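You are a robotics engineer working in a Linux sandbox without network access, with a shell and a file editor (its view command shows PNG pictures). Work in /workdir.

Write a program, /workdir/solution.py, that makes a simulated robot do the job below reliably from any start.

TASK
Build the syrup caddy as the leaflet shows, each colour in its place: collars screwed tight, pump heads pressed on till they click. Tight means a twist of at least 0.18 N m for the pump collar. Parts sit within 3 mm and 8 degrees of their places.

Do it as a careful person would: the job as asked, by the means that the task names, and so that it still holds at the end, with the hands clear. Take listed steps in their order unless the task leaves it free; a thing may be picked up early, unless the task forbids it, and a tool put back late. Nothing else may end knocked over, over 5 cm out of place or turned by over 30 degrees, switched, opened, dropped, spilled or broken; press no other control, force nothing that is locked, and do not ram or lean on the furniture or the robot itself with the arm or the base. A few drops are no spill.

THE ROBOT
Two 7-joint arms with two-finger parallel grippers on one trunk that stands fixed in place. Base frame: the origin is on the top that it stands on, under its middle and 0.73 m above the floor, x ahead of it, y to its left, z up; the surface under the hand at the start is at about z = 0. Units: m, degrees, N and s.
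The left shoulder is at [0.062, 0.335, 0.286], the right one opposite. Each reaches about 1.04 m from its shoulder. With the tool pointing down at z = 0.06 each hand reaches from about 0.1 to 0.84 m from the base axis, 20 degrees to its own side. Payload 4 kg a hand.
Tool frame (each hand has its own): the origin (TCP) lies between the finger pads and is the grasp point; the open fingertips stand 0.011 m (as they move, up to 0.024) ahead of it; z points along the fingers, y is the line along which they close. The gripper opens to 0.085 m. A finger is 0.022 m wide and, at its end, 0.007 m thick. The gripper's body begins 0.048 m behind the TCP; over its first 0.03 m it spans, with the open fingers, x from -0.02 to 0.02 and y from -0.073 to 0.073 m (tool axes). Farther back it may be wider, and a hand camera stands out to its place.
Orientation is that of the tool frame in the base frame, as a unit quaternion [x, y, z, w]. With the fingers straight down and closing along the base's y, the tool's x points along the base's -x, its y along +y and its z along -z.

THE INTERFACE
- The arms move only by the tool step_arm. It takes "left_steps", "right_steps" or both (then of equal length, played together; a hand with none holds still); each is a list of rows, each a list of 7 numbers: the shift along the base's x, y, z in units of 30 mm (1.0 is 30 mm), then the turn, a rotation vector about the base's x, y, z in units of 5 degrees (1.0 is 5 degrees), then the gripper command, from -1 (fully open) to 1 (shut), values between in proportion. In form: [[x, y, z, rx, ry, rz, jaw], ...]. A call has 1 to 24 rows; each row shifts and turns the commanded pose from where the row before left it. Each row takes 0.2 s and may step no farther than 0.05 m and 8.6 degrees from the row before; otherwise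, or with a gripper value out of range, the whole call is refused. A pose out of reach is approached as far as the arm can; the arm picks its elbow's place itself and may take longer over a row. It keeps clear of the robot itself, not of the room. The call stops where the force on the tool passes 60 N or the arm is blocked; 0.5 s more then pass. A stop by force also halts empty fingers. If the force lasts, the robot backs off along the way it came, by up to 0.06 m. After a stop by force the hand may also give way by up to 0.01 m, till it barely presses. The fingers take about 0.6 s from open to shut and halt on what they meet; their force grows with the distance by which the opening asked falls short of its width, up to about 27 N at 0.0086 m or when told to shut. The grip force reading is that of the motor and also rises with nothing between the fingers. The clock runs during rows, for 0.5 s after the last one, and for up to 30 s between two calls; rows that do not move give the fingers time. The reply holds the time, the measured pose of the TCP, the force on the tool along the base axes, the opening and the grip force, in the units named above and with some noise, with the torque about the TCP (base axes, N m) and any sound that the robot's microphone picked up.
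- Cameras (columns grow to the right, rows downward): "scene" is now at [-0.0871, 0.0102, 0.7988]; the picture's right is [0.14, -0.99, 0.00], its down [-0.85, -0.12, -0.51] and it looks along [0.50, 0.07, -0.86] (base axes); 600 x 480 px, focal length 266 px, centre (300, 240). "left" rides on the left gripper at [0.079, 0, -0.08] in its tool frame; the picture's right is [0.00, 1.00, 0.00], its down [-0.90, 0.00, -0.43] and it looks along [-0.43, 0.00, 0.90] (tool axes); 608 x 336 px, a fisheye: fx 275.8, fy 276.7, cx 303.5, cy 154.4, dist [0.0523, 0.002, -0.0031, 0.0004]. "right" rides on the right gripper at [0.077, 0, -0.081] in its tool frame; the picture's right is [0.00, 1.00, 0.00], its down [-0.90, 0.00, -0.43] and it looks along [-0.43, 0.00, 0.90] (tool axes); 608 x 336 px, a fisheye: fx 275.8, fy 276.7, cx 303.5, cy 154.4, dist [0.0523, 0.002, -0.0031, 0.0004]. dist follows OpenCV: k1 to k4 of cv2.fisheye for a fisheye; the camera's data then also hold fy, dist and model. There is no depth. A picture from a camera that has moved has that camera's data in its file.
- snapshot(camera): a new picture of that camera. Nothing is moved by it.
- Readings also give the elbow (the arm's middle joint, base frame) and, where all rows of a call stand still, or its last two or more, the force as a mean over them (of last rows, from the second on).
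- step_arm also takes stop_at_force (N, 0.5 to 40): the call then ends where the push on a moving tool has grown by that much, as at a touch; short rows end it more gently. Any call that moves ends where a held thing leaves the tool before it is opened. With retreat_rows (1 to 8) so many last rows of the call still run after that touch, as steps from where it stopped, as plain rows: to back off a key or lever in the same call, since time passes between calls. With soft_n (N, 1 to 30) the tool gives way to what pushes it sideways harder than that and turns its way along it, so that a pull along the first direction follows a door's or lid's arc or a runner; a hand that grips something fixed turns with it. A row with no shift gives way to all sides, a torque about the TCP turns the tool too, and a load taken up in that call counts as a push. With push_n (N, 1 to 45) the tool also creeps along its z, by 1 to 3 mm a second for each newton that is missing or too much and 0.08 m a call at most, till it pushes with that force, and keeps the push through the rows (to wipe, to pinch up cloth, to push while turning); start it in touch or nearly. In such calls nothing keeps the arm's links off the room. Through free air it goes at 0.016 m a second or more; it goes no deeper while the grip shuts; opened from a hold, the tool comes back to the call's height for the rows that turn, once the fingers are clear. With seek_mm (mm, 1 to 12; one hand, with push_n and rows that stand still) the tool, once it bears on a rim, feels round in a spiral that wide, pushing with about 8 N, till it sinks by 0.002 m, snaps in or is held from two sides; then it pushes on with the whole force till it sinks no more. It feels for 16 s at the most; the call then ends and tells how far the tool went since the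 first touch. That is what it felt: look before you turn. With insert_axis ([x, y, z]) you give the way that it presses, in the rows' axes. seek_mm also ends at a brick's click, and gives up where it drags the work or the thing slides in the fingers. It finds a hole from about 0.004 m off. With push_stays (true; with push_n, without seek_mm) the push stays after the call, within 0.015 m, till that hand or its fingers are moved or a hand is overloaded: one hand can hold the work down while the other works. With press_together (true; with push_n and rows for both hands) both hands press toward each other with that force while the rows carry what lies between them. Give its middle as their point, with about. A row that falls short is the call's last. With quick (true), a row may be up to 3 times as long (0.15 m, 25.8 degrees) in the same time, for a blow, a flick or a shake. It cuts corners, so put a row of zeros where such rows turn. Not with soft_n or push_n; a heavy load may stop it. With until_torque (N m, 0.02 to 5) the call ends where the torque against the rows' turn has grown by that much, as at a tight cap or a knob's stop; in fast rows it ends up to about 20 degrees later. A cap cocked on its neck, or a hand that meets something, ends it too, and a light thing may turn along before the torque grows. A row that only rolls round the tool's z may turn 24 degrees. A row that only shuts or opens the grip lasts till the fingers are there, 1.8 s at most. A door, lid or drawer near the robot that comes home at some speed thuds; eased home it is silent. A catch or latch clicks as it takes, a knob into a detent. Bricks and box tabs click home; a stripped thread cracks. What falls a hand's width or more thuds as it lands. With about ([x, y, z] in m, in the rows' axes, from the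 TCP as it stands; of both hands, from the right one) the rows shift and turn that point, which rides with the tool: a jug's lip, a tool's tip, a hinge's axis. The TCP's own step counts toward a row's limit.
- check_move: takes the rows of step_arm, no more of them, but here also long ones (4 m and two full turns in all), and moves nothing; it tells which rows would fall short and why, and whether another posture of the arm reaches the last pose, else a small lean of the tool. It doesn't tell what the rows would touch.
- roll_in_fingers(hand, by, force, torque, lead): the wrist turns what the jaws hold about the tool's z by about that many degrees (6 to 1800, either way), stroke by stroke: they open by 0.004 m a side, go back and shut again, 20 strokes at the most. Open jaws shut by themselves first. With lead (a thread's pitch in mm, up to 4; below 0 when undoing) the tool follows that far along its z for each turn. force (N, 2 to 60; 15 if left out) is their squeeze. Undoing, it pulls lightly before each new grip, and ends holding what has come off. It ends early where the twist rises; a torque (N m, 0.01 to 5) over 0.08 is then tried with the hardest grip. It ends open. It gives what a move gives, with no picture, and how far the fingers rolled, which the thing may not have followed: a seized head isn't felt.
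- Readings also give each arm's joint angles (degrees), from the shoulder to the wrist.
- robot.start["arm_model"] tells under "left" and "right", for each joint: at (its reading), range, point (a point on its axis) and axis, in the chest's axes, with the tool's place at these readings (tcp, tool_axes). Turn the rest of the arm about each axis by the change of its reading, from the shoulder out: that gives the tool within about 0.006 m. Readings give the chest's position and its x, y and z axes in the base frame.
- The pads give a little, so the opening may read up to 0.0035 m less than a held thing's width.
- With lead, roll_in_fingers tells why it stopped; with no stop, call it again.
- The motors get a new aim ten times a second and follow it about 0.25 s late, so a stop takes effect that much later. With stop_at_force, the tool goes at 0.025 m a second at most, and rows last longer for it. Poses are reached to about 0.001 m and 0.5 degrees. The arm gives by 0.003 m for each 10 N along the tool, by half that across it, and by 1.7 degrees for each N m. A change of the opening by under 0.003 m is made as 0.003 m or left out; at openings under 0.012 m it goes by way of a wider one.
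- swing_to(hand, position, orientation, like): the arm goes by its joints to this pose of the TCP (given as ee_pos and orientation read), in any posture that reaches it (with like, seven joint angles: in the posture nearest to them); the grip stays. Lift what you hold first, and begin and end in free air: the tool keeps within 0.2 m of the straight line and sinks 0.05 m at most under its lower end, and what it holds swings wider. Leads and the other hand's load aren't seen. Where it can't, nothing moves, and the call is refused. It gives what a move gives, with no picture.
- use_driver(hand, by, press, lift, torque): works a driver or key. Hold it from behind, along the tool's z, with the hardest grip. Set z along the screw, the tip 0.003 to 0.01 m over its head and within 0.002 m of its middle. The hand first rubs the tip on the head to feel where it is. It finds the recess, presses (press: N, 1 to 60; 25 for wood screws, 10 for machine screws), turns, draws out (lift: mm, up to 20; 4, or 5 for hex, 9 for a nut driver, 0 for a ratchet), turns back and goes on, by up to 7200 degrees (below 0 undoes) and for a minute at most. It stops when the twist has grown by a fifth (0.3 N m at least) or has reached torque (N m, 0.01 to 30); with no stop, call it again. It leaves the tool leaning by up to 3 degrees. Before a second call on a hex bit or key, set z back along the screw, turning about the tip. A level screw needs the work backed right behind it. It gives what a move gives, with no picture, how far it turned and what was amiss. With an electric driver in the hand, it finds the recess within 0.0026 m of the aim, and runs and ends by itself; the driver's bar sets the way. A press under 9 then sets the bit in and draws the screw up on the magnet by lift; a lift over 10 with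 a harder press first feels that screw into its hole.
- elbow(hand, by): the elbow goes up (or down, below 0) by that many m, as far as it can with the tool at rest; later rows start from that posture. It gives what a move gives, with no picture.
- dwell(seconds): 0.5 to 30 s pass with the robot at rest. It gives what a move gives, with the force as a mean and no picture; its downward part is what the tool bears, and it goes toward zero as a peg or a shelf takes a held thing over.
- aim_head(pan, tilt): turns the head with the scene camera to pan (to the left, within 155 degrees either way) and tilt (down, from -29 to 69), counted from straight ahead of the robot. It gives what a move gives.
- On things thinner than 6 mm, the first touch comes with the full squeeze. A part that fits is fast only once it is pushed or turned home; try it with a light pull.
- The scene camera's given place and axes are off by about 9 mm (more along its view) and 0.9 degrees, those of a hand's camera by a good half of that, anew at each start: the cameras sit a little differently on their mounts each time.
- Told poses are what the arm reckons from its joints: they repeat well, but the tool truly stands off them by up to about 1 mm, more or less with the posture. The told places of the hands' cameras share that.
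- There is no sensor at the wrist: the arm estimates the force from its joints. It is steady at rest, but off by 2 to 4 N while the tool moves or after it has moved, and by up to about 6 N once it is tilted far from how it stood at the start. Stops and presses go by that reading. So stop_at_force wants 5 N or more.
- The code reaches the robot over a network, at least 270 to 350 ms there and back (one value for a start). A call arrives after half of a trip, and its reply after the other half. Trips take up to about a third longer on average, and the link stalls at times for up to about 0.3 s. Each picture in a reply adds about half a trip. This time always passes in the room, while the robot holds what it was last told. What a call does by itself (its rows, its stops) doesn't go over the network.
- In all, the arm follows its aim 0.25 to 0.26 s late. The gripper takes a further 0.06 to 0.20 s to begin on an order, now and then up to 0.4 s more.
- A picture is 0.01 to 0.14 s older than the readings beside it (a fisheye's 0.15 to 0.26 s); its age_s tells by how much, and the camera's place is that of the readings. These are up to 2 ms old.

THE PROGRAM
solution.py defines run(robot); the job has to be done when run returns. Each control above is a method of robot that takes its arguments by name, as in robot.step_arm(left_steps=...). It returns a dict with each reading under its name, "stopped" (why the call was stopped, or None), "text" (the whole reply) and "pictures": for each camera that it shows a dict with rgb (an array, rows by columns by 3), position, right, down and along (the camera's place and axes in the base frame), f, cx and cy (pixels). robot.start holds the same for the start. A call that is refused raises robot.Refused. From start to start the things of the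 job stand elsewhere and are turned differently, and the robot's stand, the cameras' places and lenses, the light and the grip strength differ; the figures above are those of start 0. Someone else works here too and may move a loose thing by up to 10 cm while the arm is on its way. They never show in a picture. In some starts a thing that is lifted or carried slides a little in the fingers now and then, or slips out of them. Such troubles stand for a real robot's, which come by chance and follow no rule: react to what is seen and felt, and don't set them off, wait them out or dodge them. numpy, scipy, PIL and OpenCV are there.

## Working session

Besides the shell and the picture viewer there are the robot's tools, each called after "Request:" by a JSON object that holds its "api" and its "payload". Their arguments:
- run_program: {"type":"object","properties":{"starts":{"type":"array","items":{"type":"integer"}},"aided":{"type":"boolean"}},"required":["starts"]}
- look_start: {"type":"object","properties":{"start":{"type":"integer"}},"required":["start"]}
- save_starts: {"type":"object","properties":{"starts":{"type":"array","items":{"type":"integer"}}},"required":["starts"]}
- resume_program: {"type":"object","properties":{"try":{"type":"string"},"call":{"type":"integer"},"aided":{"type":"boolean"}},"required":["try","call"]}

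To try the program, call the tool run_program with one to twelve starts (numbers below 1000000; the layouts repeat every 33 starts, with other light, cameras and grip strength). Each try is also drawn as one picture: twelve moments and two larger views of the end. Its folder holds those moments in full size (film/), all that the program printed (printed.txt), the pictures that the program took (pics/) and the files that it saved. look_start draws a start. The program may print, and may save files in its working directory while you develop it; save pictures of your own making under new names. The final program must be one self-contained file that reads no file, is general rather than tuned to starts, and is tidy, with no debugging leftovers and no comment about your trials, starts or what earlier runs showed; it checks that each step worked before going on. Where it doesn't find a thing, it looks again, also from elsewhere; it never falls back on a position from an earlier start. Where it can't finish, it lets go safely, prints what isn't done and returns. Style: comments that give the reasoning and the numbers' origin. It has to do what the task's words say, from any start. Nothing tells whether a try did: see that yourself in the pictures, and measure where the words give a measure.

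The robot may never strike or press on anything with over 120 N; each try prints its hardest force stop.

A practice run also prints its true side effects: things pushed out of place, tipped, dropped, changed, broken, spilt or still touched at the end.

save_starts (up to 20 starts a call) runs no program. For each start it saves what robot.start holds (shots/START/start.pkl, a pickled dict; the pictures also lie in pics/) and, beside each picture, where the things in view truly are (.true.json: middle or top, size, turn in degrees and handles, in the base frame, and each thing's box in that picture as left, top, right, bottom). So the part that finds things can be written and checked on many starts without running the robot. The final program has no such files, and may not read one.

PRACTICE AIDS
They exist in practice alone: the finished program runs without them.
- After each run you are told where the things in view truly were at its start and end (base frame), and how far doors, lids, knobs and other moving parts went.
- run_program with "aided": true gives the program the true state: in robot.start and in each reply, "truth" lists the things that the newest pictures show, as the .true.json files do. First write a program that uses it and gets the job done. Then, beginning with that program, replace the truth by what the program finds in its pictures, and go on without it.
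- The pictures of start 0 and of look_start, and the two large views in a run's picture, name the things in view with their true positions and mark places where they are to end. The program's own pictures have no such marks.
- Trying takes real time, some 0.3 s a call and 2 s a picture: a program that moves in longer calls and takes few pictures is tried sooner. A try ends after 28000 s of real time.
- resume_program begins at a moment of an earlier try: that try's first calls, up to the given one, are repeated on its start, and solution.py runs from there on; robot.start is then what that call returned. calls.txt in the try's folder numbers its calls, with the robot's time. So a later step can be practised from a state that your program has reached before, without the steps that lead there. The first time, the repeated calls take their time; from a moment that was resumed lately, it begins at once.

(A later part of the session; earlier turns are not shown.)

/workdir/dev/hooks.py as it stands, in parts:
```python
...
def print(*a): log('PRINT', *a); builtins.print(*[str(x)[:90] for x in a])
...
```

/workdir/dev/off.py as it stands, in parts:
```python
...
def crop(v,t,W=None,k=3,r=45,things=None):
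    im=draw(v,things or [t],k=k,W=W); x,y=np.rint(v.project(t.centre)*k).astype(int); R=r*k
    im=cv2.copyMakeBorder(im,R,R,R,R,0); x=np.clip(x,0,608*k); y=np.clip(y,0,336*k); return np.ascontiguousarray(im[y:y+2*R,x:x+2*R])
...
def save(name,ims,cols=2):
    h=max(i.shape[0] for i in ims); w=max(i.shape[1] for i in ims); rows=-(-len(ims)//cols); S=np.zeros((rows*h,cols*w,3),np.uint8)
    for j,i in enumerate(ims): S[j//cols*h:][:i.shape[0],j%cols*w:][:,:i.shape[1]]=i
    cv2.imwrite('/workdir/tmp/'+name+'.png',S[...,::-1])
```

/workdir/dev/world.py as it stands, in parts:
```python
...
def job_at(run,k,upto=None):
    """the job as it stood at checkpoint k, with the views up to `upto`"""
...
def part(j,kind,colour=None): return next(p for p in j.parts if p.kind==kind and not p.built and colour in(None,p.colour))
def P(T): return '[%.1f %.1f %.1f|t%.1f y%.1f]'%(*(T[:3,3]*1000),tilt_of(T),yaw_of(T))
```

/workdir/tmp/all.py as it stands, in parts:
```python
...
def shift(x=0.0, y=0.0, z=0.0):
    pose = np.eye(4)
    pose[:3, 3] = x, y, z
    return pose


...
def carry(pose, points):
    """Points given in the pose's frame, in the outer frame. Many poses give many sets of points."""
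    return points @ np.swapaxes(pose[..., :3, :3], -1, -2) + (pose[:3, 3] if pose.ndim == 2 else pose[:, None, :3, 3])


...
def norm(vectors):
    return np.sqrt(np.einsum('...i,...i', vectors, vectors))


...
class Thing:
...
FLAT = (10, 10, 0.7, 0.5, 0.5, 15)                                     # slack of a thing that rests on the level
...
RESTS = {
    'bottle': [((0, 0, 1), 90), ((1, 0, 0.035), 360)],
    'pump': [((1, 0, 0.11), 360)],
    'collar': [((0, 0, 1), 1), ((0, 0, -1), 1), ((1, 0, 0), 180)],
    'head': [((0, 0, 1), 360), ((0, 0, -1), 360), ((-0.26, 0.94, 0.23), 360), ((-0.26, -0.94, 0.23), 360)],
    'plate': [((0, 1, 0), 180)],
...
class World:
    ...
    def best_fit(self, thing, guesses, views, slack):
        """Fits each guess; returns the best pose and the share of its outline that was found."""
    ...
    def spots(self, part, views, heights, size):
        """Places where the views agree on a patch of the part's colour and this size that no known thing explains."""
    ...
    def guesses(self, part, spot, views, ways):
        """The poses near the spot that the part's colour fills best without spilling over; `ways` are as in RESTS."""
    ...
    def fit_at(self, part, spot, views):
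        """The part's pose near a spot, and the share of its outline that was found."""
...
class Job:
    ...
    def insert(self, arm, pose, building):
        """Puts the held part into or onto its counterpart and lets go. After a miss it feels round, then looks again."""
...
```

View /workdir/tmp/a.png

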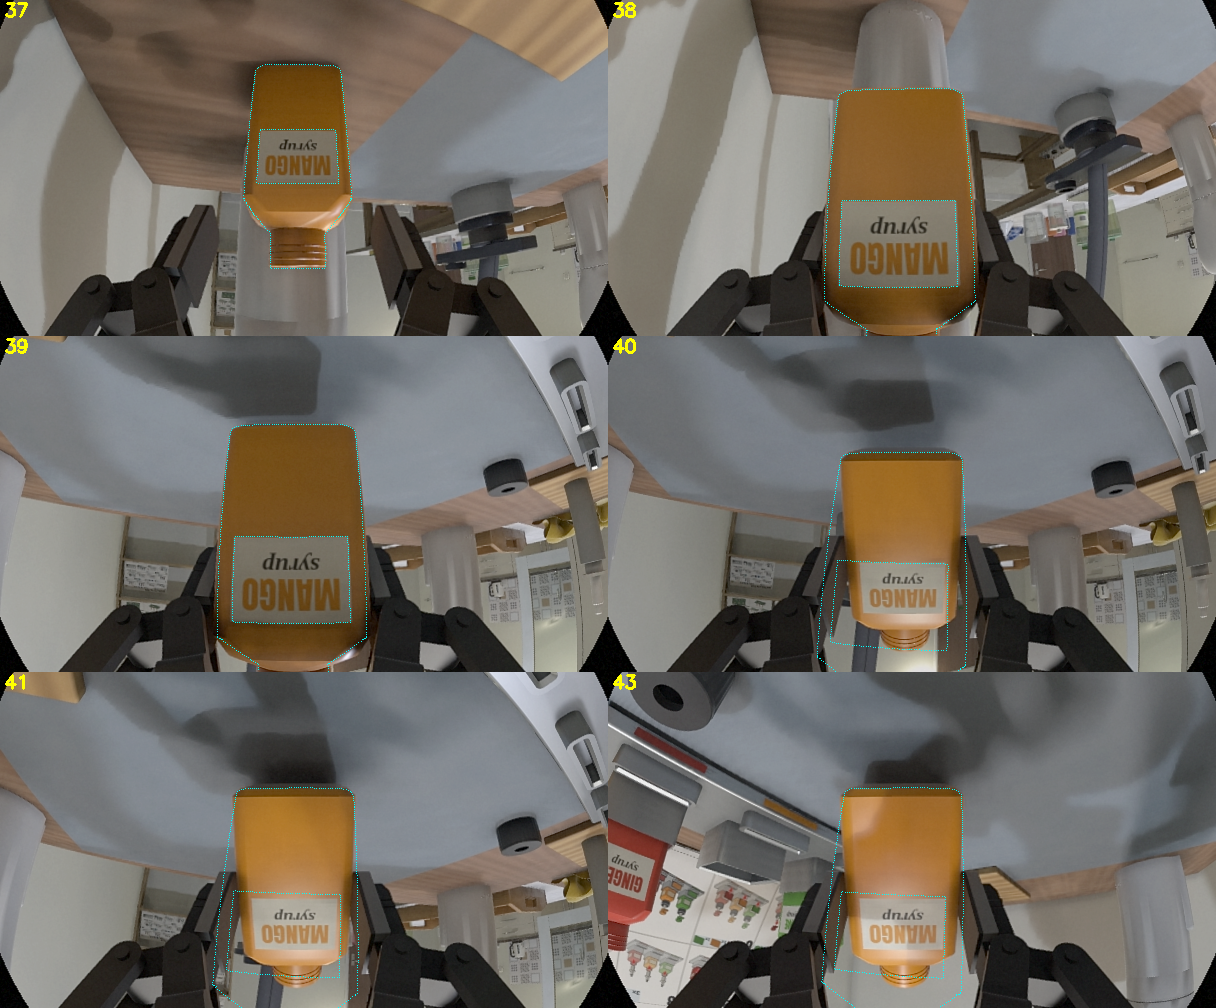

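```bash
cd /workdir && cat src/p4_world.py
```

```text
# ---------------------------------------------------------------------------------------- the room

CELL = 5 * MM
XS, YS = np.arange(0.03, 0.78, CELL), np.arange(-0.66, 0.66, CELL)     # the part of the top that is mapped
RIGHT_END = -0.72                                                      # furniture stands beyond the top's right end
LEAFLET = 420, 300                                                     # mm, an A3 sheet
FREE = (10, 10, 8, 20, 20, 20)                                         # slack of a thing that may lean
FLAT = (10, 10, 0.7, 0.5, 0.5, 15)                                     # slack of a thing that rests on the level

# How each kind can rest: what points up in its frame, and after how much yaw it looks the same again.
# A lying bottle rests on its foot and its shoulder, a pump on its tube's end and its flange, a head on
# its skirt, its cap and its spout.
RESTS = {
    'bottle': [((0, 0, 1), 90), ((1, 0, 0.035), 360)],
    'pump': [((1, 0, 0.11), 360)],
    'collar': [((0, 0, 1), 1), ((0, 0, -1), 1), ((1, 0, 0), 180)],
    'head': [((0, 0, 1), 360), ((0, 0, -1), 360), ((-0.26, 0.94, 0.23), 360), ((-0.26, -0.94, 0.23), 360)],
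    'plate': [((0, 1, 0), 180)],
}


def resting(up):
    """The least turn that brings a direction of a part's frame to the top."""
    axis = cross(np.array(up, float), UP)
    return turn(unit(axis) if norm(axis) > 1e-6 else 'x', angle_between(np.array(up, float), UP))


def settled(part, pose, levels):
    """The nearest pose in which the part rests flat; it is put on one of the levels if one is near."""
    ups = np.array([up for up, _ in RESTS[part.kind]] + [UP])
    ups = np.concatenate([ups @ turn('z', 360 * k / SYMMETRY[part.kind])[:3, :3] for k in range(SYMMETRY[part.kind])])
    up = ups[np.argmin(angle_between(ups, pose[2, :3]))]
    centre = carry(pose, part.middle)
    flat = shift(*centre) @ resting(pose[:3, :3] @ up) @ shift(*-centre) @ pose
    gaps = np.array(levels) - carry(flat, part.corners)[:, 2].min()
    gap = gaps[np.argmin(np.abs(gaps))]
    return moved(flat, gap * UP * (abs(gap) < 5 * MM))


def mosaic(views, points, value, screens=None, behind=False):
    """The mean over the views of value(view, pixels) at some points; near views count more."""
    total = count = np.zeros(points.shape[:-1])
    for view in views:
        pixels = view.project(points)
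        weight = view.read(view.clear, pixels) * ramp(norm(points - view.eye), 0.62, 0.3)
        if screens is not None:
            weight *= ~screens.hide(points.reshape(-1, 3), view.eye, behind).reshape(weight.shape)
        total, count = total + weight * value(view, pixels), count + weight
    return total / np.maximum(count, 0.3)


def matching(colour):
    return lambda view, pixels: view.read(view.mask(colour), pixels) / 255


class World:
    """What is known of the room and of the things in it."""

    def __init__(self):
        self.views = []
        self.things = []        # everything with a pose
        self.caddy = self.leaflet = None
        self.order = COLOURS    # from left to right, as the leaflet shows
        self.walls = (0.6, 0.44)    # x of the wall ahead and y of the wall to the left; cautious till they are measured
        self.floor = np.zeros((len(XS), len(YS)))       # heights of the top and the boards
        self.bumps = self.floor                         # the same with the cloth and a cell's margin

    def screens(self, *without):
        return Screens([thing for thing in self.things if thing not in without])

    def alike(self, part):
        """The other things that show a part's syrup colour."""
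        return Screens([thing for thing in self.things if thing is not part and thing.colour == part.colour and part.colour in COLOURS], 2 * MM)

    def read_leaflet(self, spots):
        """Finds the leaning sheet among the triangulated spots, balances the cameras on its paper and reads it."""
        spots = spots[spots[:, 2] > 0.03]
        terms = np.c_[spots[:, 1:], np.ones(len(spots))]
        tries = [np.linalg.lstsq(terms[three], spots[three, 0], rcond=None)[0]
                 for three in np.random.default_rng(0).integers(len(spots), size=(60, 3))]
        on = max((np.abs(terms @ plane - spots[:, 0]) < 4 * MM for plane in tries), key=np.sum)
        skew, lean, ahead = np.linalg.lstsq(terms[on], spots[on, 0], rcond=None)[0]
        y = np.median(spots[on, 1])
        foot = shift(ahead + skew * y, y) @ turn('z', -90 - np.degrees(np.arctan(skew)))
        sheet = turn('x', -np.degrees(np.arctan(lean)))

        def on_sheet(left, right, low, high):
            return carry(foot @ sheet, grid(np.arange(left, right, 2), [0], np.arange(low, high, 2))[:, 0] * MM)

        for camera in {id(view.camera): view.camera for view in self.views}.values():
            shots = [(view, view.project(on_sheet(-120, 120, 20, 200))) for view in self.views if view.camera is camera]
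            rgb = np.concatenate([view.read(view.rgb, pixels)[view.read(view.clear, pixels) > 0] for view, pixels in shots])
            camera.white = np.median(rgb[rgb.sum(1) > np.median(rgb.sum(1))], 0).astype(np.float32)
        # Low down the paper stands out against the wooden top: that tells where its sides are.
        paper = mosaic(self.views, on_sheet(-340, 340, 4, 40), matching('grey')).mean(1)
        foot = foot @ shift((-340 + LEAFLET[0] / 2 + 2 * np.argmax(np.convolve(paper, np.ones(LEAFLET[0] // 2), 'valid'))) * MM)
        # The last of its eight panels shows the caddy from above, with the slots toward the reader.
        panel = on_sheet(LEAFLET[0] / 4, LEAFLET[0] / 2, 20, LEAFLET[1] * 0.4)
        columns = {colour: (mosaic(self.views, panel, matching(colour)) ** 2).sum(1) for colour in COLOURS}
        if min(column.sum() for column in columns.values()) < 2:
            raise Trouble("the leaflet can't be read")
        self.order = sorted(COLOURS, key=lambda colour: np.argmax(ndimage.gaussian_filter1d(columns[colour], 3)))
        # The stand behind the sheet is taken to fill the space under it.
        back, top = np.sin(np.arctan(lean)) * LEAFLET[1], np.cos(np.arctan(lean)) * LEAFLET[1]
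        self.leaflet = Thing('leaflet', pose=foot @ sheet, shape=[Prism(0, LEAFLET[1], LEAFLET[0], 8, y=4)])
        steps = [Prism(0, top * k / 5, LEAFLET[0], back / 5, y=back * (k + 0.5) / 5) for k in range(1, 6)]
        self.things += [self.leaflet, Thing('easel', pose=foot, shape=steps)]

    def map_room(self):
        """The grey walls begin where the wooden top ends; boards and cloth are told by their colours."""
        screens = Screens([self.leaflet])
        grey = mosaic(self.views, grid(XS, YS, [0.0])[:, :, 0], matching('grey'), screens)

        def wall(places, profile, beyond):
            rise = ndimage.gaussian_filter1d(profile, 1.5, order=1)
            return places[np.argmax(rise * (places > beyond))]

        beside = np.abs(np.abs(YS - self.leaflet.pose[1, 3]) - 0.32) < 0.08
        self.walls = (wall(XS, grey[:, beside].mean(1), self.leaflet.pose[0, 3] + 0.1),
                      wall(YS, grey[(XS > 0.2) & (XS < 0.65)].mean(0), self.leaflet.pose[1, 3] + 0.3))
        boards, cloth = (mosaic(self.views, grid(XS, YS, [BOARD])[:, :, 0], matching(colour), screens) > 0.5 for colour in ('board', 'cloth'))
        patches, count = ndimage.label(ndimage.binary_opening(boards, np.ones((3, 3))))
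        for patch in range(1, count + 1):
            cells = np.argwhere(patches == patch)[:, ::-1].astype(np.int32)
            if len(cells) > 700:    # a third of a board
                cv2.fillConvexPoly(self.floor, np.rint(cv2.boxPoints(cv2.minAreaRect(cells))).astype(np.int32), BOARD)
        # The crumpled cloth rises from its rim to about 30 mm.
        cloth = ndimage.binary_fill_holes(ndimage.binary_closing(ndimage.binary_opening(cloth, np.ones((2, 2))), iterations=2))
        self.bumps = ndimage.grey_dilation(np.maximum(self.floor, (ndimage.distance_transform_edt(cloth) * CELL).clip(0, 0.03)), 3)

    def floor_at(self, points, heights=None):
        i, j = (np.rint((points[..., k] - axis[0]) / CELL).astype(int).clip(0, len(axis) - 1) for k, axis in enumerate((XS, YS)))
        return (self.floor if heights is None else heights)[i, j]

    def levels(self, points):
        """The heights at which something could rest under these points: on the top, a board or the caddy's plate."""
        levels = set(self.floor_at(points))
        if self.caddy.distance(points * (1, 1, 0) + 6 * MM * UP).min() < 0:
            levels.add(SEATS['bottle'] * MM)
        return sorted(levels)

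    def skyline(self, held=None):
        """The height at which things are carried: 25 mm over the tallest loose thing."""
        return 0.025 + max([0.147] + [carry(thing.pose, thing.corners)[:, 2].max() for thing in self.things
                                      if thing.colour and thing is not held and thing.pose[2, 3] < 0.16])

    def clearance(self, balls, things):
        """For each row of balls, their least distance from the top, the walls and the things (50 mm at most)."""
        centres, radii = balls[..., :3], balls[..., 3]
        gaps = centres[..., 2] - self.floor_at(centres, self.bumps) + 2 * MM      # heights are known best
        for axis, wall in enumerate(self.walls):
            gaps = np.minimum(gaps, wall - 6 * MM - centres[..., axis])     # a wall is found to about a map cell
        gaps = np.minimum(gaps, centres[..., 1] - RIGHT_END)
        low, high = centres.min((0, 1)), centres.max((0, 1))
        for thing in things:
            if norm(thing.centre - thing.centre.clip(low, high)) < thing.reach + 0.1:
                near = norm(centres - thing.centre) < thing.reach + radii + 0.05
                gaps[near] = np.minimum(gaps[near], thing.distance(centres[near]))
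        return (gaps - radii).min(-1).clip(None, 0.05)

    def best_views(self, thing, centre, views, count):
        """The views that show most of the thing there, the near ones first."""
        screens = self.screens(thing)
        probes = centre + 0.4 * thing.reach * np.r_[np.eye(3)[:2], -np.eye(3)[:2], [UP * 0.5, UP * 0.1]]
        worth = [np.mean(view.read(view.clear, view.project(probes)) * ~screens.hide(probes, view.eye)) / norm(centre - view.eye)
                 for view in views]
        return [views[k] for k in np.argsort(worth)[::-1][:count] if worth[k] > 0.3 * max(worth)]

    def find_caddy(self, caddy, views):
        """Edges at the plate's and at the sockets' height line up over the views: slide their pattern over them."""
        def edges(view, pixels):
            logs = cv2.GaussianBlur(np.log(view.rgb[..., 2] + np.float32(20)), (0, 0), 1.2)
            return view.read(np.hypot(*np.gradient(logs)).clip(0, 0.08), pixels)

        sheets = []
        for prisms in (caddy.shape[:1], caddy.shape[1:4]):
            points = grid(XS, YS, [prisms[0].corners[-1, 2]])[:, :, 0]
            sheet = mosaic(views, points, edges, Screens([self.leaflet])) * mosaic(views, points, matching('grey')).clip(0.1, 0.5)
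            sheets.append((prisms, sheet - ndimage.uniform_filter(sheet, 7)))
        guesses = []
        for yaw in range(-180, 180, 3):
            score = 0
            for prisms, sheet in sheets:
                pattern = np.zeros((65, 65), np.uint8)
                for prism in prisms:
                    corners = carry(turn('z', yaw), prism.corners[:len(prism.corners) // 2])[:, 1::-1] / CELL + 32
                    cv2.polylines(pattern, [np.rint(corners * 16).astype(np.int32)], True, 255, 1, cv2.LINE_AA, 4)
                score = score + cv2.filter2D(sheet.astype(np.float32), -1, pattern / np.float32(255))
            i, j = np.unravel_index(score.argmax(), score.shape)
            guesses.append((score[i, j], shift(XS[i], YS[j]) @ turn('z', yaw)))
        return self.best_fit(caddy, [max(guesses, key=lambda guess: guess[0])[1]], views, FLAT)

    def best_fit(self, thing, guesses, views, slack):
        """Fits each guess; returns the best pose and the share of its outline that was found."""
        if not guesses:
            return None, 0.0
        screens = self.screens(thing)
        views = self.best_views(thing, carry(guesses[0], thing.middle), views, 7)
        if len(guesses) > 3:
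            rough = [fit(thing, pose, views[:5], screens, slack, (8, 5, 3)) for pose in guesses]
            guesses = [pose for pose, _ in sorted(rough, key=lambda found: -found[1])[:3]]
        pose, share = max((fit(thing, pose, views, screens, slack) for pose in guesses), key=lambda found: found[1])
        return lettering_up(pose, views, screens) if thing.kind == 'plate' else pose, share

    def spots(self, part, views, heights, size):
        """Places where the views agree on a patch of the part's colour and this size that no known thing explains."""
        colour, alike = part.colour, self.alike(part)
        share = np.mean([mosaic(views, grid(XS, YS, [z])[:, :, 0], matching(colour), alike, True) for z in heights], 0)
        score = ndimage.gaussian_filter(share, size / CELL / 4) - ndimage.gaussian_filter(share, size / CELL)
        peaks = np.argwhere((score == ndimage.maximum_filter(score, 7)) & (score > 0.03))
        peaks = peaks[np.argsort(-score[tuple(peaks.T)])]
        places = np.c_[XS[peaks[:, 0]], YS[peaks[:, 1]], np.full(len(peaks), np.mean(heights))]
        free = (places[:, 0] < self.walls[0]) & (places[:, 1] < self.walls[1]) & (places[:, 1] > RIGHT_END + 0.12)
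        for thing in self.things:
            if thing.kind not in ('caddy', 'stand'):
                free &= thing.distance(places) > (10 * MM if thing.colour in (colour, '') and colour not in COLOURS else 0)
        return places[free]

    def guesses(self, part, spot, views, ways):
        """The poses near the spot that the part's colour fills best without spilling over; `ways` are as in RESTS."""
        cell = part.reach / 10
        corner = np.r_[spot[:2] - 18 * cell, 0]
        block = mosaic(self.best_views(part, spot, views, 7), corner + cell * grid(*[np.arange(37)] * 3), matching(part.colour)) ** 2
        probes = grid(*[np.arange(-12, 13) * cell] * 3).reshape(-1, 3) + part.middle
        depth = np.min([prism.distance(probes) for prism in part.shape], 0)
        inside, shell = (some[::len(some) // 60 + 1] for some in (probes[depth < 0.2 * cell], probes[np.abs(depth - 3 * cell) < cell / 2]))
        nudges = grid(np.arange(-6, 7), np.arange(-6, 7), [0]).reshape(-1, 1, 1, 3)
        found = []
        for up, period in ways:
            rest = resting(up) @ shift(*-part.middle)
            height = max(self.levels(spot[None])) - carry(rest, part.corners)[:, 2].min()
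            poses = np.array([shift(*spot[:2], height) @ turn('z', yaw) @ rest for yaw in range(0, period, 12)])
            filled = []
            for points in (inside, shell):
                index = (np.rint((carry(poses, points) - corner) / cell).astype(int) + nudges).clip(0, 36)
                filled.append(np.mean(block[index[..., 0], index[..., 1], index[..., 2]], -1))
            score = filled[0] - 0.5 * filled[1]
            best = score.max(0)
            peaks = np.flatnonzero(best == ndimage.maximum_filter1d(best, 5, mode='wrap'))
            for yaw in peaks[np.argsort(-best[peaks])][:3]:
                found.append((best[yaw], moved(poses[yaw], nudges[score[:, yaw].argmax(), 0, 0] * cell)))
        found.sort(key=lambda guess: -guess[0])
        return [pose for score, pose in found[:7] if score > max(0.03, 0.45 * found[0][0])]

    def fit_at(self, part, spot, views):
        """The part's pose near a spot, and the share of its outline that was found."""
        guesses = self.guesses(part, spot, views, RESTS[part.kind] + [(UP, 180)] * (part.kind == 'plate'))
        pose, share = self.best_fit(part, guesses, views, FLAT)
        if pose is None or part.kind == 'plate' and share > 0.3:
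            return pose, share
        starts = [pose] + guesses[:1]
        # On a board's edge a part leans away from the board.
        centre, ring = carry(pose, part.middle), Prism(0, 0, 2).corners / MM
        uphill = self.floor_at(centre + 0.8 * part.reach * ring) @ ring
        if norm(uphill) > BOARD:
            lean = turn(unit(cross(uphill, UP)), np.degrees(BOARD / part.reach))
            starts.append(shift(*centre[:2], part.middle[2] + BOARD / 2) @ lean @ turn('z', yaw_of(pose)) @ shift(*-part.middle))
        return self.steadiest(part, self.best_fit(part, starts, views, FREE), views, (pose, share))

    def patches(self, part, spot, views):
        return Patches(part, spot, self.best_views(part, spot, views, 6), self.screens(part), self.alike(part))

    def fit_anyhow(self, part, spot, views):
        """As fit_at, for a part that may have come to rest on other things, any way up."""
        pose, share = self.best_fit(part, list(self.patches(part, spot, views).likeliest(spot, max(self.levels(spot[None])))), views, FREE)
        return pose, share - 0.1        # so much freedom finds some edges nearly anywhere

    def doubted(self, part, pose, share, views):
        """A fit's share, less what chance may have added to it."""
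        if pose is None:
            return pose, share
        centre = carry(pose, part.middle)
        overlap = self.patches(part, centre, views).overlap(pose[None])[0]
        on_cloth = self.floor_at(centre + Prism(0, 0, 60).corners, self.bumps).max() > BOARD
        # Any two pale edges look a little like a lying pump, and the cloth's folds like something of mango colour.
        share -= 0.18 * (part.kind == 'pump' and tilt_of(pose) > 45) + 0.25 * (part.colour == 'mango' and on_cloth)
        return pose, share * (ramp(overlap, 0.05, 0.2) if part.colour in COLOURS else 1)

    def refit(self, part, views):
        """Fits the part again from where it is thought to be."""
        return self.steadiest(part, self.best_fit(part, [part.pose], views, FREE), views)

    def steadiest(self, part, leaning, views, flat=(None, 0.0)):
        """Chooses between a free fit and resting flat; each is a pose with its share.

        A free fit gains up to 0.1 even on a part that rests flat. So a smaller gain counts only for a clear
        lean at a place where something can prop the part up: a board's edge, the cloth or another thing.
        """
        pose, share = leaning
        corners = carry(pose, part.corners)
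        level = settled(part, pose, self.levels(corners))
        flat = max(flat, self.best_fit(part, [level], views, FLAT), key=lambda found: found[1])
        propped = np.ptp(np.r_[self.floor_at(corners), self.floor_at(corners, self.bumps)]) > 0 \
            or any(thing.distance(corners).min() < 6 * MM for thing in self.things if thing is not part)
        clear = propped and apart(level, pose)[1] > 4 and not in_holder(part, pose)
        return leaning if share > flat[1] + (0.04 if clear else 0.15) else flat

    def find_part(self, part, views, anyhow=False, near=None):
        """Tries the likeliest spots of the part's colour, if asked only those within 0.2 m of `near`.

        With `anyhow`, odd poses are tried too if the usual ones fail.
        """
        heights, size = {'bottle': ((0.03, 0.05), 0.07), 'plate': ((0.012, 0.035), 0.04)}.get(part.kind, ((0.016,), 0.035))
        best = self.find_in_tube(part, views) if part.kind == 'pump' else (None, 0.0)
        spots = [spot for spot in self.spots(part, views, heights, size) if near is None or norm((spot - near)[:2]) < 0.2][:4]
        tries = [(self.fit_at, spot, 0.5) for spot in spots] + [(self.fit_anyhow, spot, 0.4) for spot in spots[:2] if anyhow]
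        for method, spot, enough in tries:
            if best[1] < enough:
                best = max(best, self.doubted(part, *method(part, spot, views), views), key=lambda found: found[1])
        return best

    def empty_holders(self, part):
        """The poses in which the part could stand in a tube, stand or slot that no other part is in."""
        feet = [thing.pose for thing in self.things if thing.kind == HOLDERS.get(part.kind)]
        if part.kind == 'plate':
            feet += [self.caddy.pose @ seat_of('plate', place) for place in range(3)]
        others = [thing for thing in self.things if thing.kind == part.kind and thing is not part]
        return [foot for foot in feet if all(apart(foot, other.pose)[0] > 0.02 for other in others)]

    def fit_standing(self, part, foot, views):
        """Fits a part that stands in a holder or at its place. A plate can lean by 16 degrees in its stand."""
        views, screens = self.best_views(part, carry(foot, part.middle), views, 5), self.screens(part)
        upright, *leaning = (fit(part, foot @ turn('x', lean), views, screens, (2, 2, 0.5, 1, 1, 4), (5, 3, 2, 2))
                             for lean in ((0, -16, 16) if part.kind == 'plate' else (0,)))
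        return max([upright] + [(pose, share - 0.08) for pose, share in leaning], key=lambda found: found[1])

    def find_in_tube(self, pump, views):
        """A pump stands in a grey tube, unless it has fallen."""
        both = Thing('pump', 'grey', shape=SHAPES['tube'] + pump.shape[3:])
        spots = self.spots(both, views, (0.03, 0.06, 0.09, 0.12), 0.03)[:3]
        return max((self.best_fit(both, [shift(*spot[:2], self.floor_at(spot))], views, FLAT) for spot in spots),
                   key=lambda found: found[1], default=(None, 0.0))
```

```bash
cd /workdir && cat > tmp/a.py <<'E'
import sys; sys.path.insert(0,'/workdir/dev')
from world import *
j,D=job_at('018_start80',7); W=j.world; p=part(j,'pump'); p=[q for q in j.parts if q.kind=='pump' and not q.sure][0]; print(P(p.pose),p.since,len(W.views))
c=np.array([.508,-.065,.011])
vs=sorted(W.views[p.since:],key=lambda v:norm(v.eye-c))[:6]
t=Thing('collar','black',shift(*c))
save('a',[crop(v,t,W,k=2,r=100,things=[p]) for v in vs],3)
E
OMP_NUM_THREADS=1 python3 tmp/a.py; W=200 sh dev/L 018_start80 1100 1130 'ZZZ' | head -30
```

```text
[597.3 26.4 17.8|t92.3 y-102.0] 60 93
1105 332 sw r [551.5 -13.8 210.3|t179.7 y-119.9] F [0.2, -1.4, -2.1] w 0.0 
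1105 = recognise (white pump True None) -> 0.2087 [73.7 -132.7 0.0|t0.1 y-0.8] ERR[-313.3  -32.7  -23. ] true t0 y-106.0
1105 ! find (white pump) the white pump can't be found
1105 ! build_in (white pump) the white pump can't be found
1105 PRINT Trying again: the white pump can't be found.
1105 CK 8 call 333
1105 > build_in (white pump)
1105 > find (white pump)
1105 > look_at ([ 0.0737 -0.1327  0.04  ])
1125 334 sw r [142.4 -190.3 211.9|t150.3 y-40.1] F [-0.4, -1.7, -0.8] w 0.0 
1128 336 sw r [142.4 -75.3 211.5|t150.0 y39.8] F [0.5, -1.7, -0.1] w 0.0 
1128 ! look_at ([ 0.0737 -0.1327  0.04  ]) no free way for the right arm
1128 ! find (white pump) no free way for the right arm
1128 ! build_in (white pump) no free way for the right arm
1128 PRINT Trying again: no free way for the right arm.
1128 CK 9 call 337
1128 > build_in (white pump)
1128 > find (white pump)
1128 > look_at ([ 0.0737 -0.1327  0.04  ])
1128 ! look_at ([ 0.0737 -0.1327  0.04  ]) no free way for the right arm
1128 ! find (white pump) no free way for the right arm
1128 ! build_in (white pump) no free way for the right arm
1128 PRINT Trying again: no free way for the right arm.
1128 CK 10 call 337
1128 > build_in (white pump)
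1128 > find (white pump)
1128 > look_at ([ 0.0737 -0.1327  0.04  ])
1128 ! look_at ([ 0.0737 -0.1327  0.04  ]) no free way for the right arm
1128 ! find (white pump) no free way for the right arm
1128 ! build_in (white pump) no free way for the right arm
```

View /workdir/tmp/a.png

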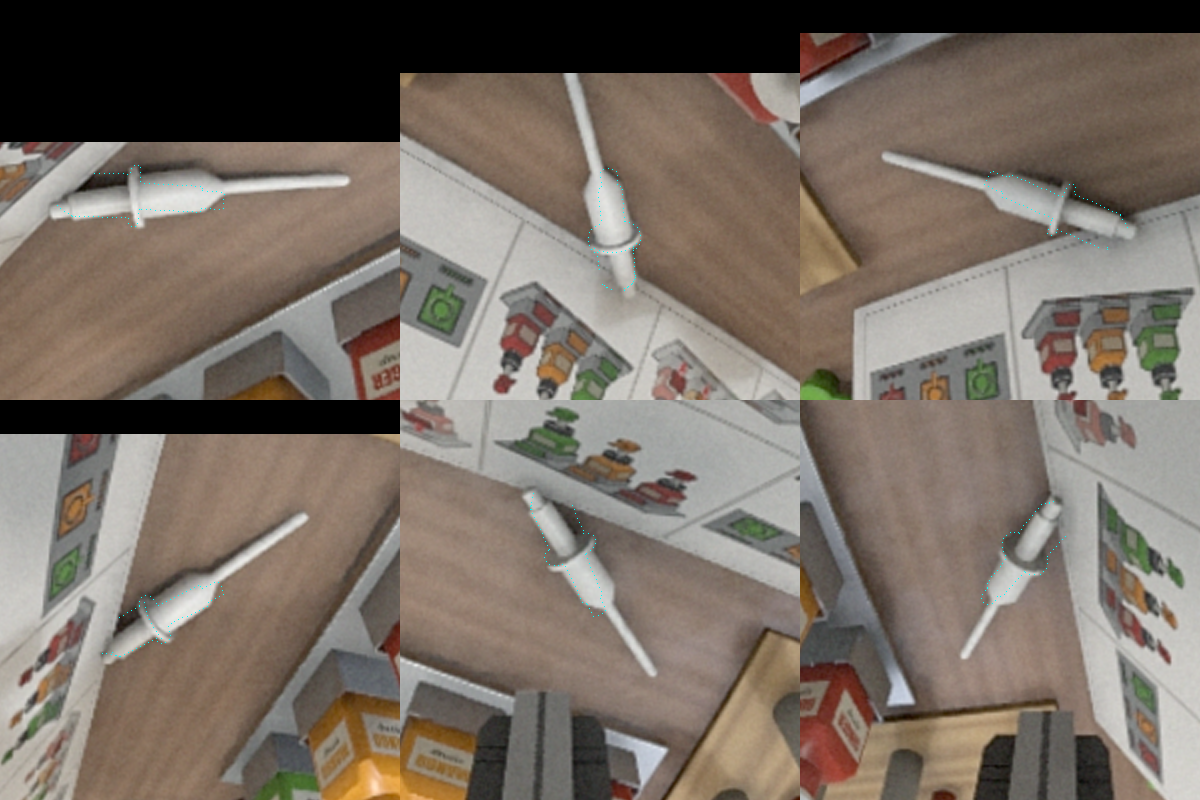

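```bash
cd /workdir && cat src/p3_fit.py | sed -n 1,280p
```

```text
# --------------------------------------------------------------------------------- fitting outlines

def ramp(value, zero, one):
    return np.minimum(np.maximum((value - zero) / (one - zero), 0), 1)


def likeness(colour, rgb):
    """How well white-balanced pixels match a colour, from 0 to 1.

    Shade hardly changes the logarithms of red over green and of green over blue. Measured as (red, yellow):
    lime (-0.55, 1.0), mango (0.45, 1.2), ginger (1.1, 0.2), cloth (0.2, 0.9), boards (0.2, 0.35), top (0.2, 0.15).
    Highlights draw each of them toward (0, 0).
    """
    logs = np.log(rgb + 0.03)
    red, yellow = logs[..., 0] - logs[..., 1], logs[..., 1] - logs[..., 2]
    light = np.maximum(rgb[..., 0], rgb[..., 1])
    if colour == 'lime':
        return ramp(red, -0.08, -0.25) * ramp(yellow, 0.0, 0.2)
    if colour == 'mango':
        shaded = ramp(red - 0.12 * yellow, 0.17, 0.27) * ramp(yellow, 0.45, 0.7) * ramp(yellow - red, 0.0, 0.2)
        shining = ramp(light, 1.15, 1.35) * ramp(red, 0.15, 0.25) * ramp(yellow - 0.4 * red, 0.0, 0.08)
        return np.maximum(shaded, shining)
    if colour == 'ginger':
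        return ramp(red - 0.8 * yellow, 0.17, 0.35) * ramp(red, 0.22, 0.4)
    if colour == 'cloth':
        return ramp(yellow, 0.5, 0.7) * ramp(red - 0.12 * yellow, 0.22, 0.14) * ramp(red, -0.05, 0.05)
    if colour == 'board':
        return ramp(yellow - 0.5 * red, 0.12, 0.2) * ramp(yellow, 0.75, 0.6) * ramp(red, 0.03, 0.1)
    grey = ramp(red + yellow, 0.26, 0.12) * ramp(red - yellow, -0.4, -0.2)
    if colour == 'black':
        return ramp(light, 0.5, 0.33) * ramp(red + yellow, 0.45, 0.25) * ramp(red - yellow, -0.6, -0.3)
    if colour == 'white':
        return grey * ramp(light, 0.5, 0.62) * ramp(red + yellow, -0.2, -0.1)
    return grey


class Screens:
    """The boxes round some things' prisms, to tell what they hide."""

    def __init__(self, things, grow=0.0):
        boxes = [(thing.pose @ shift(*prism.middle), prism.half + grow) for thing in things for prism in thing.shape]
        self.poses = np.array([pose for pose, _ in boxes]).reshape(-1, 4, 4)
        self.halves = np.array([half for _, half in boxes]).reshape(-1, 3)

    def hide(self, points, eye, behind=False):
        """Whether a box lies between the eye and each point; with `behind`, anywhere on that line of sight."""
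        if not len(points) or not len(self.poses):
            return np.zeros(len(points), bool)
        # Only the boxes that reach into the cone from the eye to the points need testing.
        to_boxes, ahead = self.poses[:, :3, 3] - eye, unit(points.mean(0) - eye)
        widths = np.degrees(np.pi / 2 * norm(self.halves) / norm(to_boxes))
        near = angle_between(to_boxes, ahead) < widths + angle_between(points - eye, ahead).max()
        axes, halves = self.poses[near, :3, :3].transpose(2, 0, 1), self.halves[near].T[..., None]
        start, way = -np.sum(axes * to_boxes[near], -1, keepdims=True), axes @ (points - eye).T + 1e-12
        a, b = (-halves - start) / way, (halves - start) / way
        enter, leave = np.minimum(a, b).max(0), np.maximum(a, b).min(0)
        return ((enter < leave) & ((enter < 1) | behind) & (leave > 0)).any(0)


def outline(thing, pose, eye, spacing):
    """Points on the thing's edges as seen from the eye, `spacing` radians apart.

    Returns the points, their outward normals and whether each lies on the outer outline.
    """
    ahead = unit(carry(pose, thing.middle) - eye)
    right = unit(cross(ahead, np.eye(3)[np.argmin(np.abs(ahead))]))
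    axes = np.array([right, cross(ahead, right), ahead]).T
    rims = [rim for rim, way in RIMS.get(thing.kind, ()) if pose[:3, :3] @ way @ unit(eye - carry(pose, rim.middle)) > 0.2]
    points, normals, hulls = [], [], []
    for prism in thing.shape + rims:
        corners = (carry(pose, prism.corners) - eye) @ axes
        flat = 1000 * corners[:, :2] / corners[:, 2:].clip(0.01)
        ring = corners[cv2.convexHull(flat.astype(np.float32), returnPoints=False)[:, 0]]
        after = np.concatenate([ring[1:], ring[:1]])
        hulls.append(unit(cross(after, ring)))
        run = np.append(0, np.cumsum(norm(unit(after) - unit(ring))))
        at = np.interp(np.arange(spacing / 2, run[-1], spacing), run, np.arange(len(run)))
        edge, part = at.astype(int), (at % 1)[:, None]
        points.append(ring[edge] * (1 - part) + after[edge] * part)
        normals.append(hulls[-1][edge])
    counts = [len(some) for some in points]
    on_rim = np.repeat(np.arange(len(points)) >= len(thing.shape), counts)
    on_label = on_rim & np.repeat([prism.half[2] > 0 for prism in thing.shape + rims], counts)
    points, normals = np.concatenate(points), np.concatenate(normals)
    beside = unit(points) + 0.005 * normals
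    outer = np.all([(sides @ beside.T).max(0) > 0 for sides in hulls[:len(thing.shape)]], 0)
    points = points @ axes.T + eye
    keep = outer != on_rim
    if thing.kind == 'caddy':
        # Walls and mouths are darker than the faces that look up, so all normals are to point from dark to light.
        owner, height = np.repeat(np.arange(len(counts)), counts), carry(inverse(pose), points)[:, 2]
        tops = np.array([prism.corners[-1, 2] for prism in thing.shape + rims])
        keep, on_label = on_rim | ((owner > 0) & (height < tops[owner] - MM)), owner == len(thing.shape)
        outer[:] = False
    if thing.kind in ('caddy', 'pump'):     # only these hide some of their own inner edges
        keep[keep & ~outer] = ~Screens([thing.placed(pose)], -0.8 * MM).hide(points[keep & ~outer], eye)
    normals[on_label] *= -1                 # the colour ends at a label just as at the outline
    return points[keep], normals[keep] @ axes.T, (outer | on_label)[keep]


def find_edges(colour, view, points, normals, outer, span):
    """Along each normal, within `span` pixels: how many pixels off the edge is, how distinct, and whether in view."""
    step = 1.0 if span > 3 else 0.5
    offsets = np.arange(-span - 3, span + 3.01, step)
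    pixels = view.project(points)
    across = view.project(points + normals * (norm(points - view.eye) / view.focal[0])[:, None]) - pixels
    rgb = view.colours(pixels[:, None] + offsets[:, None] * across[:, None])

    def at(values, by):
        return values[:, int((3 + by) / step):][:, :int(2 * span / step) + 1]

    match = likeness('grey' if colour == 'white' else colour, rgb)      # white is grey in the shade
    inside, outside = (at(match, -1.5) + at(match, -3)) / 2, (at(match, 2) + at(match, 3)) / 2
    change = at(rgb, 1) - at(rgb, -1)
    contrast = norm(change) / (norm(at(rgb, 0)) + 0.1)
    if colour in COLOURS:
        # Faces seen at a grazing angle are washed out, so an edge counts a little even without the colour inside it.
        strength = (0.3 + 0.7 * inside) * (1 - outside) * (contrast + 0.2 * (span > 3) * (at(match, -1) - at(match, 1)).clip(0))
    elif colour == 'black':
        strength = (0.8 * inside + 0.2) * contrast * (change.sum(-1) > 0)
    else:
        strength = (inside + 0.05) * np.sqrt(contrast) * (0.65 - 0.3 * outside)
    strength = np.where(outer[:, None], strength, contrast * (0.3 + 0.7 * np.maximum(inside, outside)))
    if colour == 'metal':
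        strength = (0.3 + 0.7 * outside) * contrast * (change.sum(-1) > 0)
    offsets = at(offsets[None], 0)[0]
    best = offsets[np.argmax(strength * np.exp(-0.5 * (offsets / span) ** 2), 1)]
    near = np.abs(offsets - best[:, None]) <= 1.01
    peak = (strength * near).max(1)
    weights = near * (strength - 0.6 * peak[:, None]).clip(0) + 1e-9
    seen = view.read(view.clear, pixels - 2 * across) & view.read(view.clear, pixels + 2 * across)
    return weights @ offsets / weights.sum(1), ramp(peak, 0.05, 0.22), seen > 0


def fit(thing, pose, views, screens, slack, spans=(8, 8, 5, 3, 2, 2), frame=None):
    """Moves a pose till the thing's outline lies on the edges in the pictures.

    `slack` holds how far it is likely to be off: three shifts in mm and three turns in degrees, along the
    axes of `frame` (the base's if left out). Returns the pose and the share of the outline that was found.
    """
    axes = np.eye(3) if frame is None else frame[:3, :3]
    scale = np.r_[np.multiply(slack[:3], MM), np.radians(slack[3:])]
    pose, so_far, share = pose.copy(), np.zeros(6), 0.0
    for span in spans:
        centre, rows, unseen = carry(pose, thing.middle), [], 0
        for view in views:
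            spacing = np.clip(thing.reach / norm(centre - view.eye) / 14, 0.006, 0.02) * (2 if span > 3 else 1)
            points, normals, outer = outline(thing, pose, view.eye, spacing)
            offsets, distinct, seen = find_edges(thing.colour, view, points, normals, outer, span)
            seen &= ~screens.hide(points, view.eye) & (outer | (span <= 5) | (thing.kind == 'caddy'))
            slope = np.c_[normals @ axes, cross(points - centre, normals) @ axes] * scale
            rows.append(np.c_[slope * (view.focal[0] / norm(points - view.eye))[:, None], offsets, distinct][seen])
            unseen += np.sum(~seen)
        rows = np.concatenate(rows or [np.zeros((0, 8))])
        if len(rows) < 8:
            return pose, 0.0
        slopes, offsets, distinct = rows[:, :6], rows[:, 6], rows[:, 7]
        step = np.zeros(6)
        for noise in (span, span / 2, span / 4):
            # Neighbouring points err alike, so each counts as a fifth of a measurement.
            weights = distinct / (1 + ((offsets - slopes @ step) / noise) ** 2) ** 2 / noise ** 2 / 5
            step = np.linalg.solve((slopes.T * weights) @ slopes + np.eye(6), (slopes.T * weights) @ offsets - so_far)
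        so_far += step
        found = distinct / (1 + (offsets - slopes @ step) ** 2)
        share = found.sum() / (len(rows) + 0.15 * unseen)
        if thing.kind == 'caddy':
            # Its long edges still match after a push along them, so the short ones have to match too.
            short = (unit(slopes[:, :3] / scale[:3]) @ pose[:3, 0]) ** 2
            share = min(share, found @ short / short.sum())
        spin = Rotation.from_rotvec(axes @ (step * scale)[3:]).as_matrix()
        pose[:3, :3], pose[:3, 3] = spin @ pose[:3, :3], spin @ (pose[:3, 3] - centre) + centre + axes @ (step * scale)[:3]
    return pose, share


def search(thing, pose, view, screens, slack, frame=None, tries=16):
    """As fit, for one close picture. Edges lie near each other there, so it also tries from starts round the best so far."""
    axes = np.eye(3) if frame is None else frame[:3, :3]
    best = fit(thing, pose, [view], screens, slack, (12, 8, 5, 5, 3, 2), frame)
    for k, figures in enumerate(np.random.default_rng(0).normal(size=(tries, 6)) * slack):
        start, figures = (pose, figures) if k < tries / 2 else (best[0], figures / 3)
        centre, spin = carry(start, thing.middle), axes @ figures[3:]
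        start = shift(*centre + axes @ figures[:3] * MM) @ turn(unit(spin), norm(spin)) @ shift(*-centre) @ start
        best = max(best, fit(thing, start, [view], screens, slack, (12, 8, 5, 5, 3, 2)[2 * (k >= tries / 2):], frame), key=lambda found: found[1])
    return best


def turned_to_spout(head, views, screens):
    """A head's pose, turned to where the pictures show its spout. That is too small a part of the outline for a fit to tell."""
    turns = np.arange(-180, 180, 4)
    poses = np.array([head.pose @ turn('z', by) for by in turns])
    # Five points along the spout have to show the colour, and those beside it should not; a hidden one tells nothing.
    probes = carry(poses, grid(np.linspace(19, 36, 5), [-9, 0, 9], [18]).reshape(-1, 3) * MM)
    total, count = 0.06, 0.1
    for view in views:
        pixels = view.project(probes)
        shown = view.read(view.clear, pixels) * ~screens.hide(probes.reshape(-1, 3), view.eye).reshape(len(turns), -1)
        total, count = total + shown * likeness(head.colour, view.colours(pixels)), count + shown
    match = (total / count).reshape(-1, 5, 3)
    scores = np.sort(match[..., 1])[:, :2].mean(1) - 0.4 * match[..., ::2].mean((1, 2)) - np.abs(turns) / 2000
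    best = scores.argmax()
    return poses[best] if abs(turns[best]) > 4 and scores[best] > scores[turns == 0] + 0.35 else head.pose


def lettering_up(pose, views, screens):
    """A plate's pose, or the same turned over if the pictures show its lettering in the lower half."""
    strokes = np.zeros(2)
    for view in views:
        side = np.sign(pose[:3, 1] @ (view.eye - pose[:3, 3]))
        points = carry(pose, grid(np.arange(-16, 17), [2 * side], [8, 11, 14, 22, 25, 28])[:, 0] * MM)
        pixels = view.project(points)
        shown = view.read(view.clear, pixels) * ~screens.hide(points.reshape(-1, 3), view.eye).reshape(-1, 6)
        # Pale strokes make steps along a line, which a highlight doesn't. They count where both halves show.
        steps = np.abs(np.diff(view.colours(pixels)[..., 2], axis=0)) * shown[1:] * shown[1:, ::-1]
        strokes += steps.reshape(-1, 2, 3).sum((0, 2))
    return pose @ shift(z=36 * MM) @ turn('y', 180) if strokes[0] > strokes[1] + 1 else pose


@functools.cache
def skin_of(kind):
    """160 points spread evenly over a kind's surface, and their normals, as long as the area that each stands for."""
    part = Thing(kind, pose=shift())
    cell = part.reach / 30
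    points = part.middle + cell * grid(*[np.arange(-30, 31)] * 3).reshape(-1, 3)
    points = points[np.abs(part.distance(points)) < cell / 2]
    chosen, gaps = [], np.full(len(points), np.inf)
    while len(chosen) < 160:
        chosen.append(points[gaps.argmax()])
        gaps = np.minimum(gaps, norm(points - chosen[-1]))
    chosen = np.array(chosen)
    normals = unit(part.distance(chosen[:, None] + cell * np.eye(3)) - part.distance(chosen[:, None] - cell * np.eye(3)))
    return chosen, normals * len(points) * cell ** 2 / len(chosen)


class Patches:
    """The patches of a part's colour that some views show round a spot. They rate many poses at once, edges aside."""

    def __init__(self, part, spot, views, screens, alike):
        self.part, self.cell, self.sheets = part, part.reach / 20, []
        for view in views:
            frame = shift(*view.eye) @ inverse(resting(spot - view.eye))
            across = np.arange(-44, 45) * self.cell
            points = carry(frame, grid(across, across, [norm(spot - view.eye)]).reshape(-1, 3))
            pixels = view.project(points)
            match, clear = view.read(view.mask(part.colour), pixels) / 255, view.read(view.clear, pixels)
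            # The colour tells nothing where a known thing has it too, and its lack little where the part may be hidden.
            pro = clear * match * ~alike.hide(points, view.eye, True)
            contra = clear * (1 - match) * (1 - 0.8 * screens.hide(points, view.eye))
            self.sheets.append((inverse(frame), norm(spot - view.eye), np.stack([pro, contra], 1).reshape(89, 89, 2)))

    def overlap(self, poses, blur=0.5):
        """For each pose, the area that its silhouettes and the patches have in common, over that of both together."""
        points, normals = skin_of(self.part.kind)
        common, both = np.zeros(len(poses)), 1e-9
        for frame, distance, sheet in self.sheets:
            seen = frame @ poses
            local = carry(seen, points)
            cells = np.rint(local[..., :2] * (distance / self.cell / local[..., 2:]) + 44).astype(int).clip(0, 88)
            areas = np.maximum(-np.sum((normals @ seen[:, :3, :3].swapaxes(1, 2)) * local, -1) / distance, 0)
            pro, contra = np.einsum('ijk,ij->ki', cv2.GaussianBlur(sheet, (0, 0), blur)[cells[..., 0], cells[..., 1]], areas)
            common, both = common + pro, both + contra + sheet[..., 0].sum() * self.cell ** 2
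        return common / both

    def likeliest(self, spot, floor):
        """The poses that overlap best, the best first: random ones are bred in ever smaller steps."""
        part, random = self.part, np.random.default_rng(0)
        poses = np.tile(shift(*spot), (1, 1, 1))
        for number, size in enumerate((1, 0.4, 0.3, 0.25, 0.2, 0.15, 0.12, 0.09, 0.06, 0.04, 0.03)):
            brood = np.repeat(poses[:, None], 20 if number else 2400, 1)
            steps = size * random.normal(size=(*brood.shape[:2], 6)) * (np.arange(brood.shape[1]) > 0)[:, None]
            brood[..., :3, 3] += 0.4 * part.reach * steps[..., :3]
            brood[..., :3, :3] = Rotation.from_rotvec((1 if number else 2) * steps[..., 3:].reshape(-1, 3)).as_matrix().reshape(*steps.shape[:2], 3, 3) @ brood[..., :3, :3]
            feet = brood.reshape(-1, 4, 4) @ shift(*-part.middle)
            sunk = (floor - carry(feet, skin_of(part.kind)[0][:30])[..., 2].min(1)).clip(0)
            scores = (self.overlap(feet, 0.5 + 6 * min(size, 0.5)) - 30 * sunk).reshape(brood.shape[:2])
            if number:
                brood, scores = brood[np.arange(len(brood)), scores.argmax(1)], scores.max(1)
            poses = brood.reshape(-1, 4, 4)[np.argsort(-scores.ravel())[:48 - 4 * number]]
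        return poses @ shift(*-part.middle)
```

```bash
cd /workdir && cat > tmp/a.py <<'E'
import sys; sys.path.insert(0,'/workdir/dev')
from world import *
for upto in (63,93):
    j,D=job_at('018_start80',7,upto); W=j.world; p=[q for q in j.parts if q.kind=='pump' and not q.sure][0]; W.things.remove(p)
    views=W.views[p.since:]
    sp=W.spots(p,views,(0.016,),0.035); print(upto,(sp*1000).round())
    for s in sp[:4]:
        if norm(s[:2]-[.508,-.065])<.08:
            for g in W.guesses(p,s,views,RESTS['pump']): print('  g',P(g),(carry(g,p.middle)*1000).round(), W.best_fit(p,[g],views,FLAT)[1])
            r=W.fit_at(p,s,views); print(P(r[0]),r[1])
E
OMP_NUM_THREADS=1 python3 tmp/a.py
```

```text
63 [[ 475. -300.   16.]
 [ 520. -345.   16.]
 [ 555. -380.   16.]
 [ 335.  110.   16.]
 [ 365. -345.   16.]
 [ 410.  -55.   16.]
 [ 330. -135.   16.]
 [ 515.  -55.   16.]
 [ 750.  275.   16.]
 [ 235. -260.   16.]
 [ 260. -250.   16.]
 [ 155. -280.   16.]
 [ 110. -295.   16.]
 [ 660. -210.   16.]
 [ 395. -140.   16.]
 [ 700.  300.   16.]
 [ 595.  240.   16.]
 [ 340.   35.   16.]
 [ 740. -280.   16.]
 [ 600.  340.   16.]
 [ 740.  175.   16.]
 [ 190.  130.   16.]
 [ 655.  285.   16.]
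 [ 735.   95.   16.]
 [ 745.  130.   16.]
 [ 185.  -35.   16.]
 [ 475. -105.   16.]
 [ 345.  -40.   16.]
 [ 650.  330.   16.]
 [ 215.  -45.   16.]
 [ 190.  -65.   16.]
 [ 225. -135.   16.]
 [ 425.   25.   16.]
 [ 100. -120.   16.]
 [ 665.  245.   16.]
 [ 430.  110.   16.]
 [ 130. -245.   16.]
 [ 230.   65.   16.]
 [ 595. -295.   16.]
 [ 395. -250.   16.]
 [  30. -125.   16.]
 [  75.  -10.   16.]
 [ 105.   60.   16.]
 [ 650. -305.   16.]
 [ 405.  150.   16.]
 [ 110. -370.   16.]
 [ 230.  190.   16.]
 [ 305.  470.   16.]
 [ 185.   40.   16.]
 [ 180.   10.   16.]]
93 [[ 130. -450.   16.]
 [ 350.  110.   16.]
 [ 515.  -55.   16.]
 [ 335. -135.   16.]
 [ 340.   35.   16.]
 [ 335.  -50.   16.]
 [ 130. -580.   16.]
 [ 410. -140.   16.]
 [ 475. -100.   16.]
 [ 425.  110.   16.]
 [ 415.  -55.   16.]
 [ 700. -460.   16.]
 [ 420.   25.   16.]
 [ 390. -195.   16.]
 [ 250. -200.   16.]
 [ 690.  245.   16.]
 [ 670.  240.   16.]
 [  95. -120.   16.]
 [ 235. -140.   16.]
 [ 435. -285.   16.]
 [ 680.  270.   16.]
 [ 250. -275.   16.]
 [ 650. -370.   16.]
 [ 235. -250.   16.]
 [ 320. -390.   16.]
 [ 385. -350.   16.]
 [ 365. -390.   16.]
 [ 165.  195.   16.]
 [  50. -440.   16.]
 [  80.  150.   16.]
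 [ 230.   45.   16.]
 [ 650.  280.   16.]
 [ 515. -335.   16.]
 [ 115.  -25.   16.]
 [ 320. -435.   16.]
 [ 100.   75.   16.]
 [ 180.  -30.   16.]
 [ 555. -380.   16.]
 [ 485. -310.   16.]
 [ 395. -475.   16.]
 [ 265. -380.   16.]
 [ 400. -255.   16.]
 [ 225.  205.   16.]
 [ 225. -435.   16.]
 [ 205.  255.   16.]
 [ 630. -315.   16.]
 [  30.  490.   16.]
 [ 195.   55.   16.]]
  g [563.6 -21.3 3.4|t83.7 y84.0] [556. -90.  11.] 0.23551687014147285
  g [549.3 -164.7 3.4|t83.7 y-96.0] [556. -96.  11.] 0.19214911772152077
[562.4 -18.1 3.4|t83.7 y85.3] 0.2386790201725766
```

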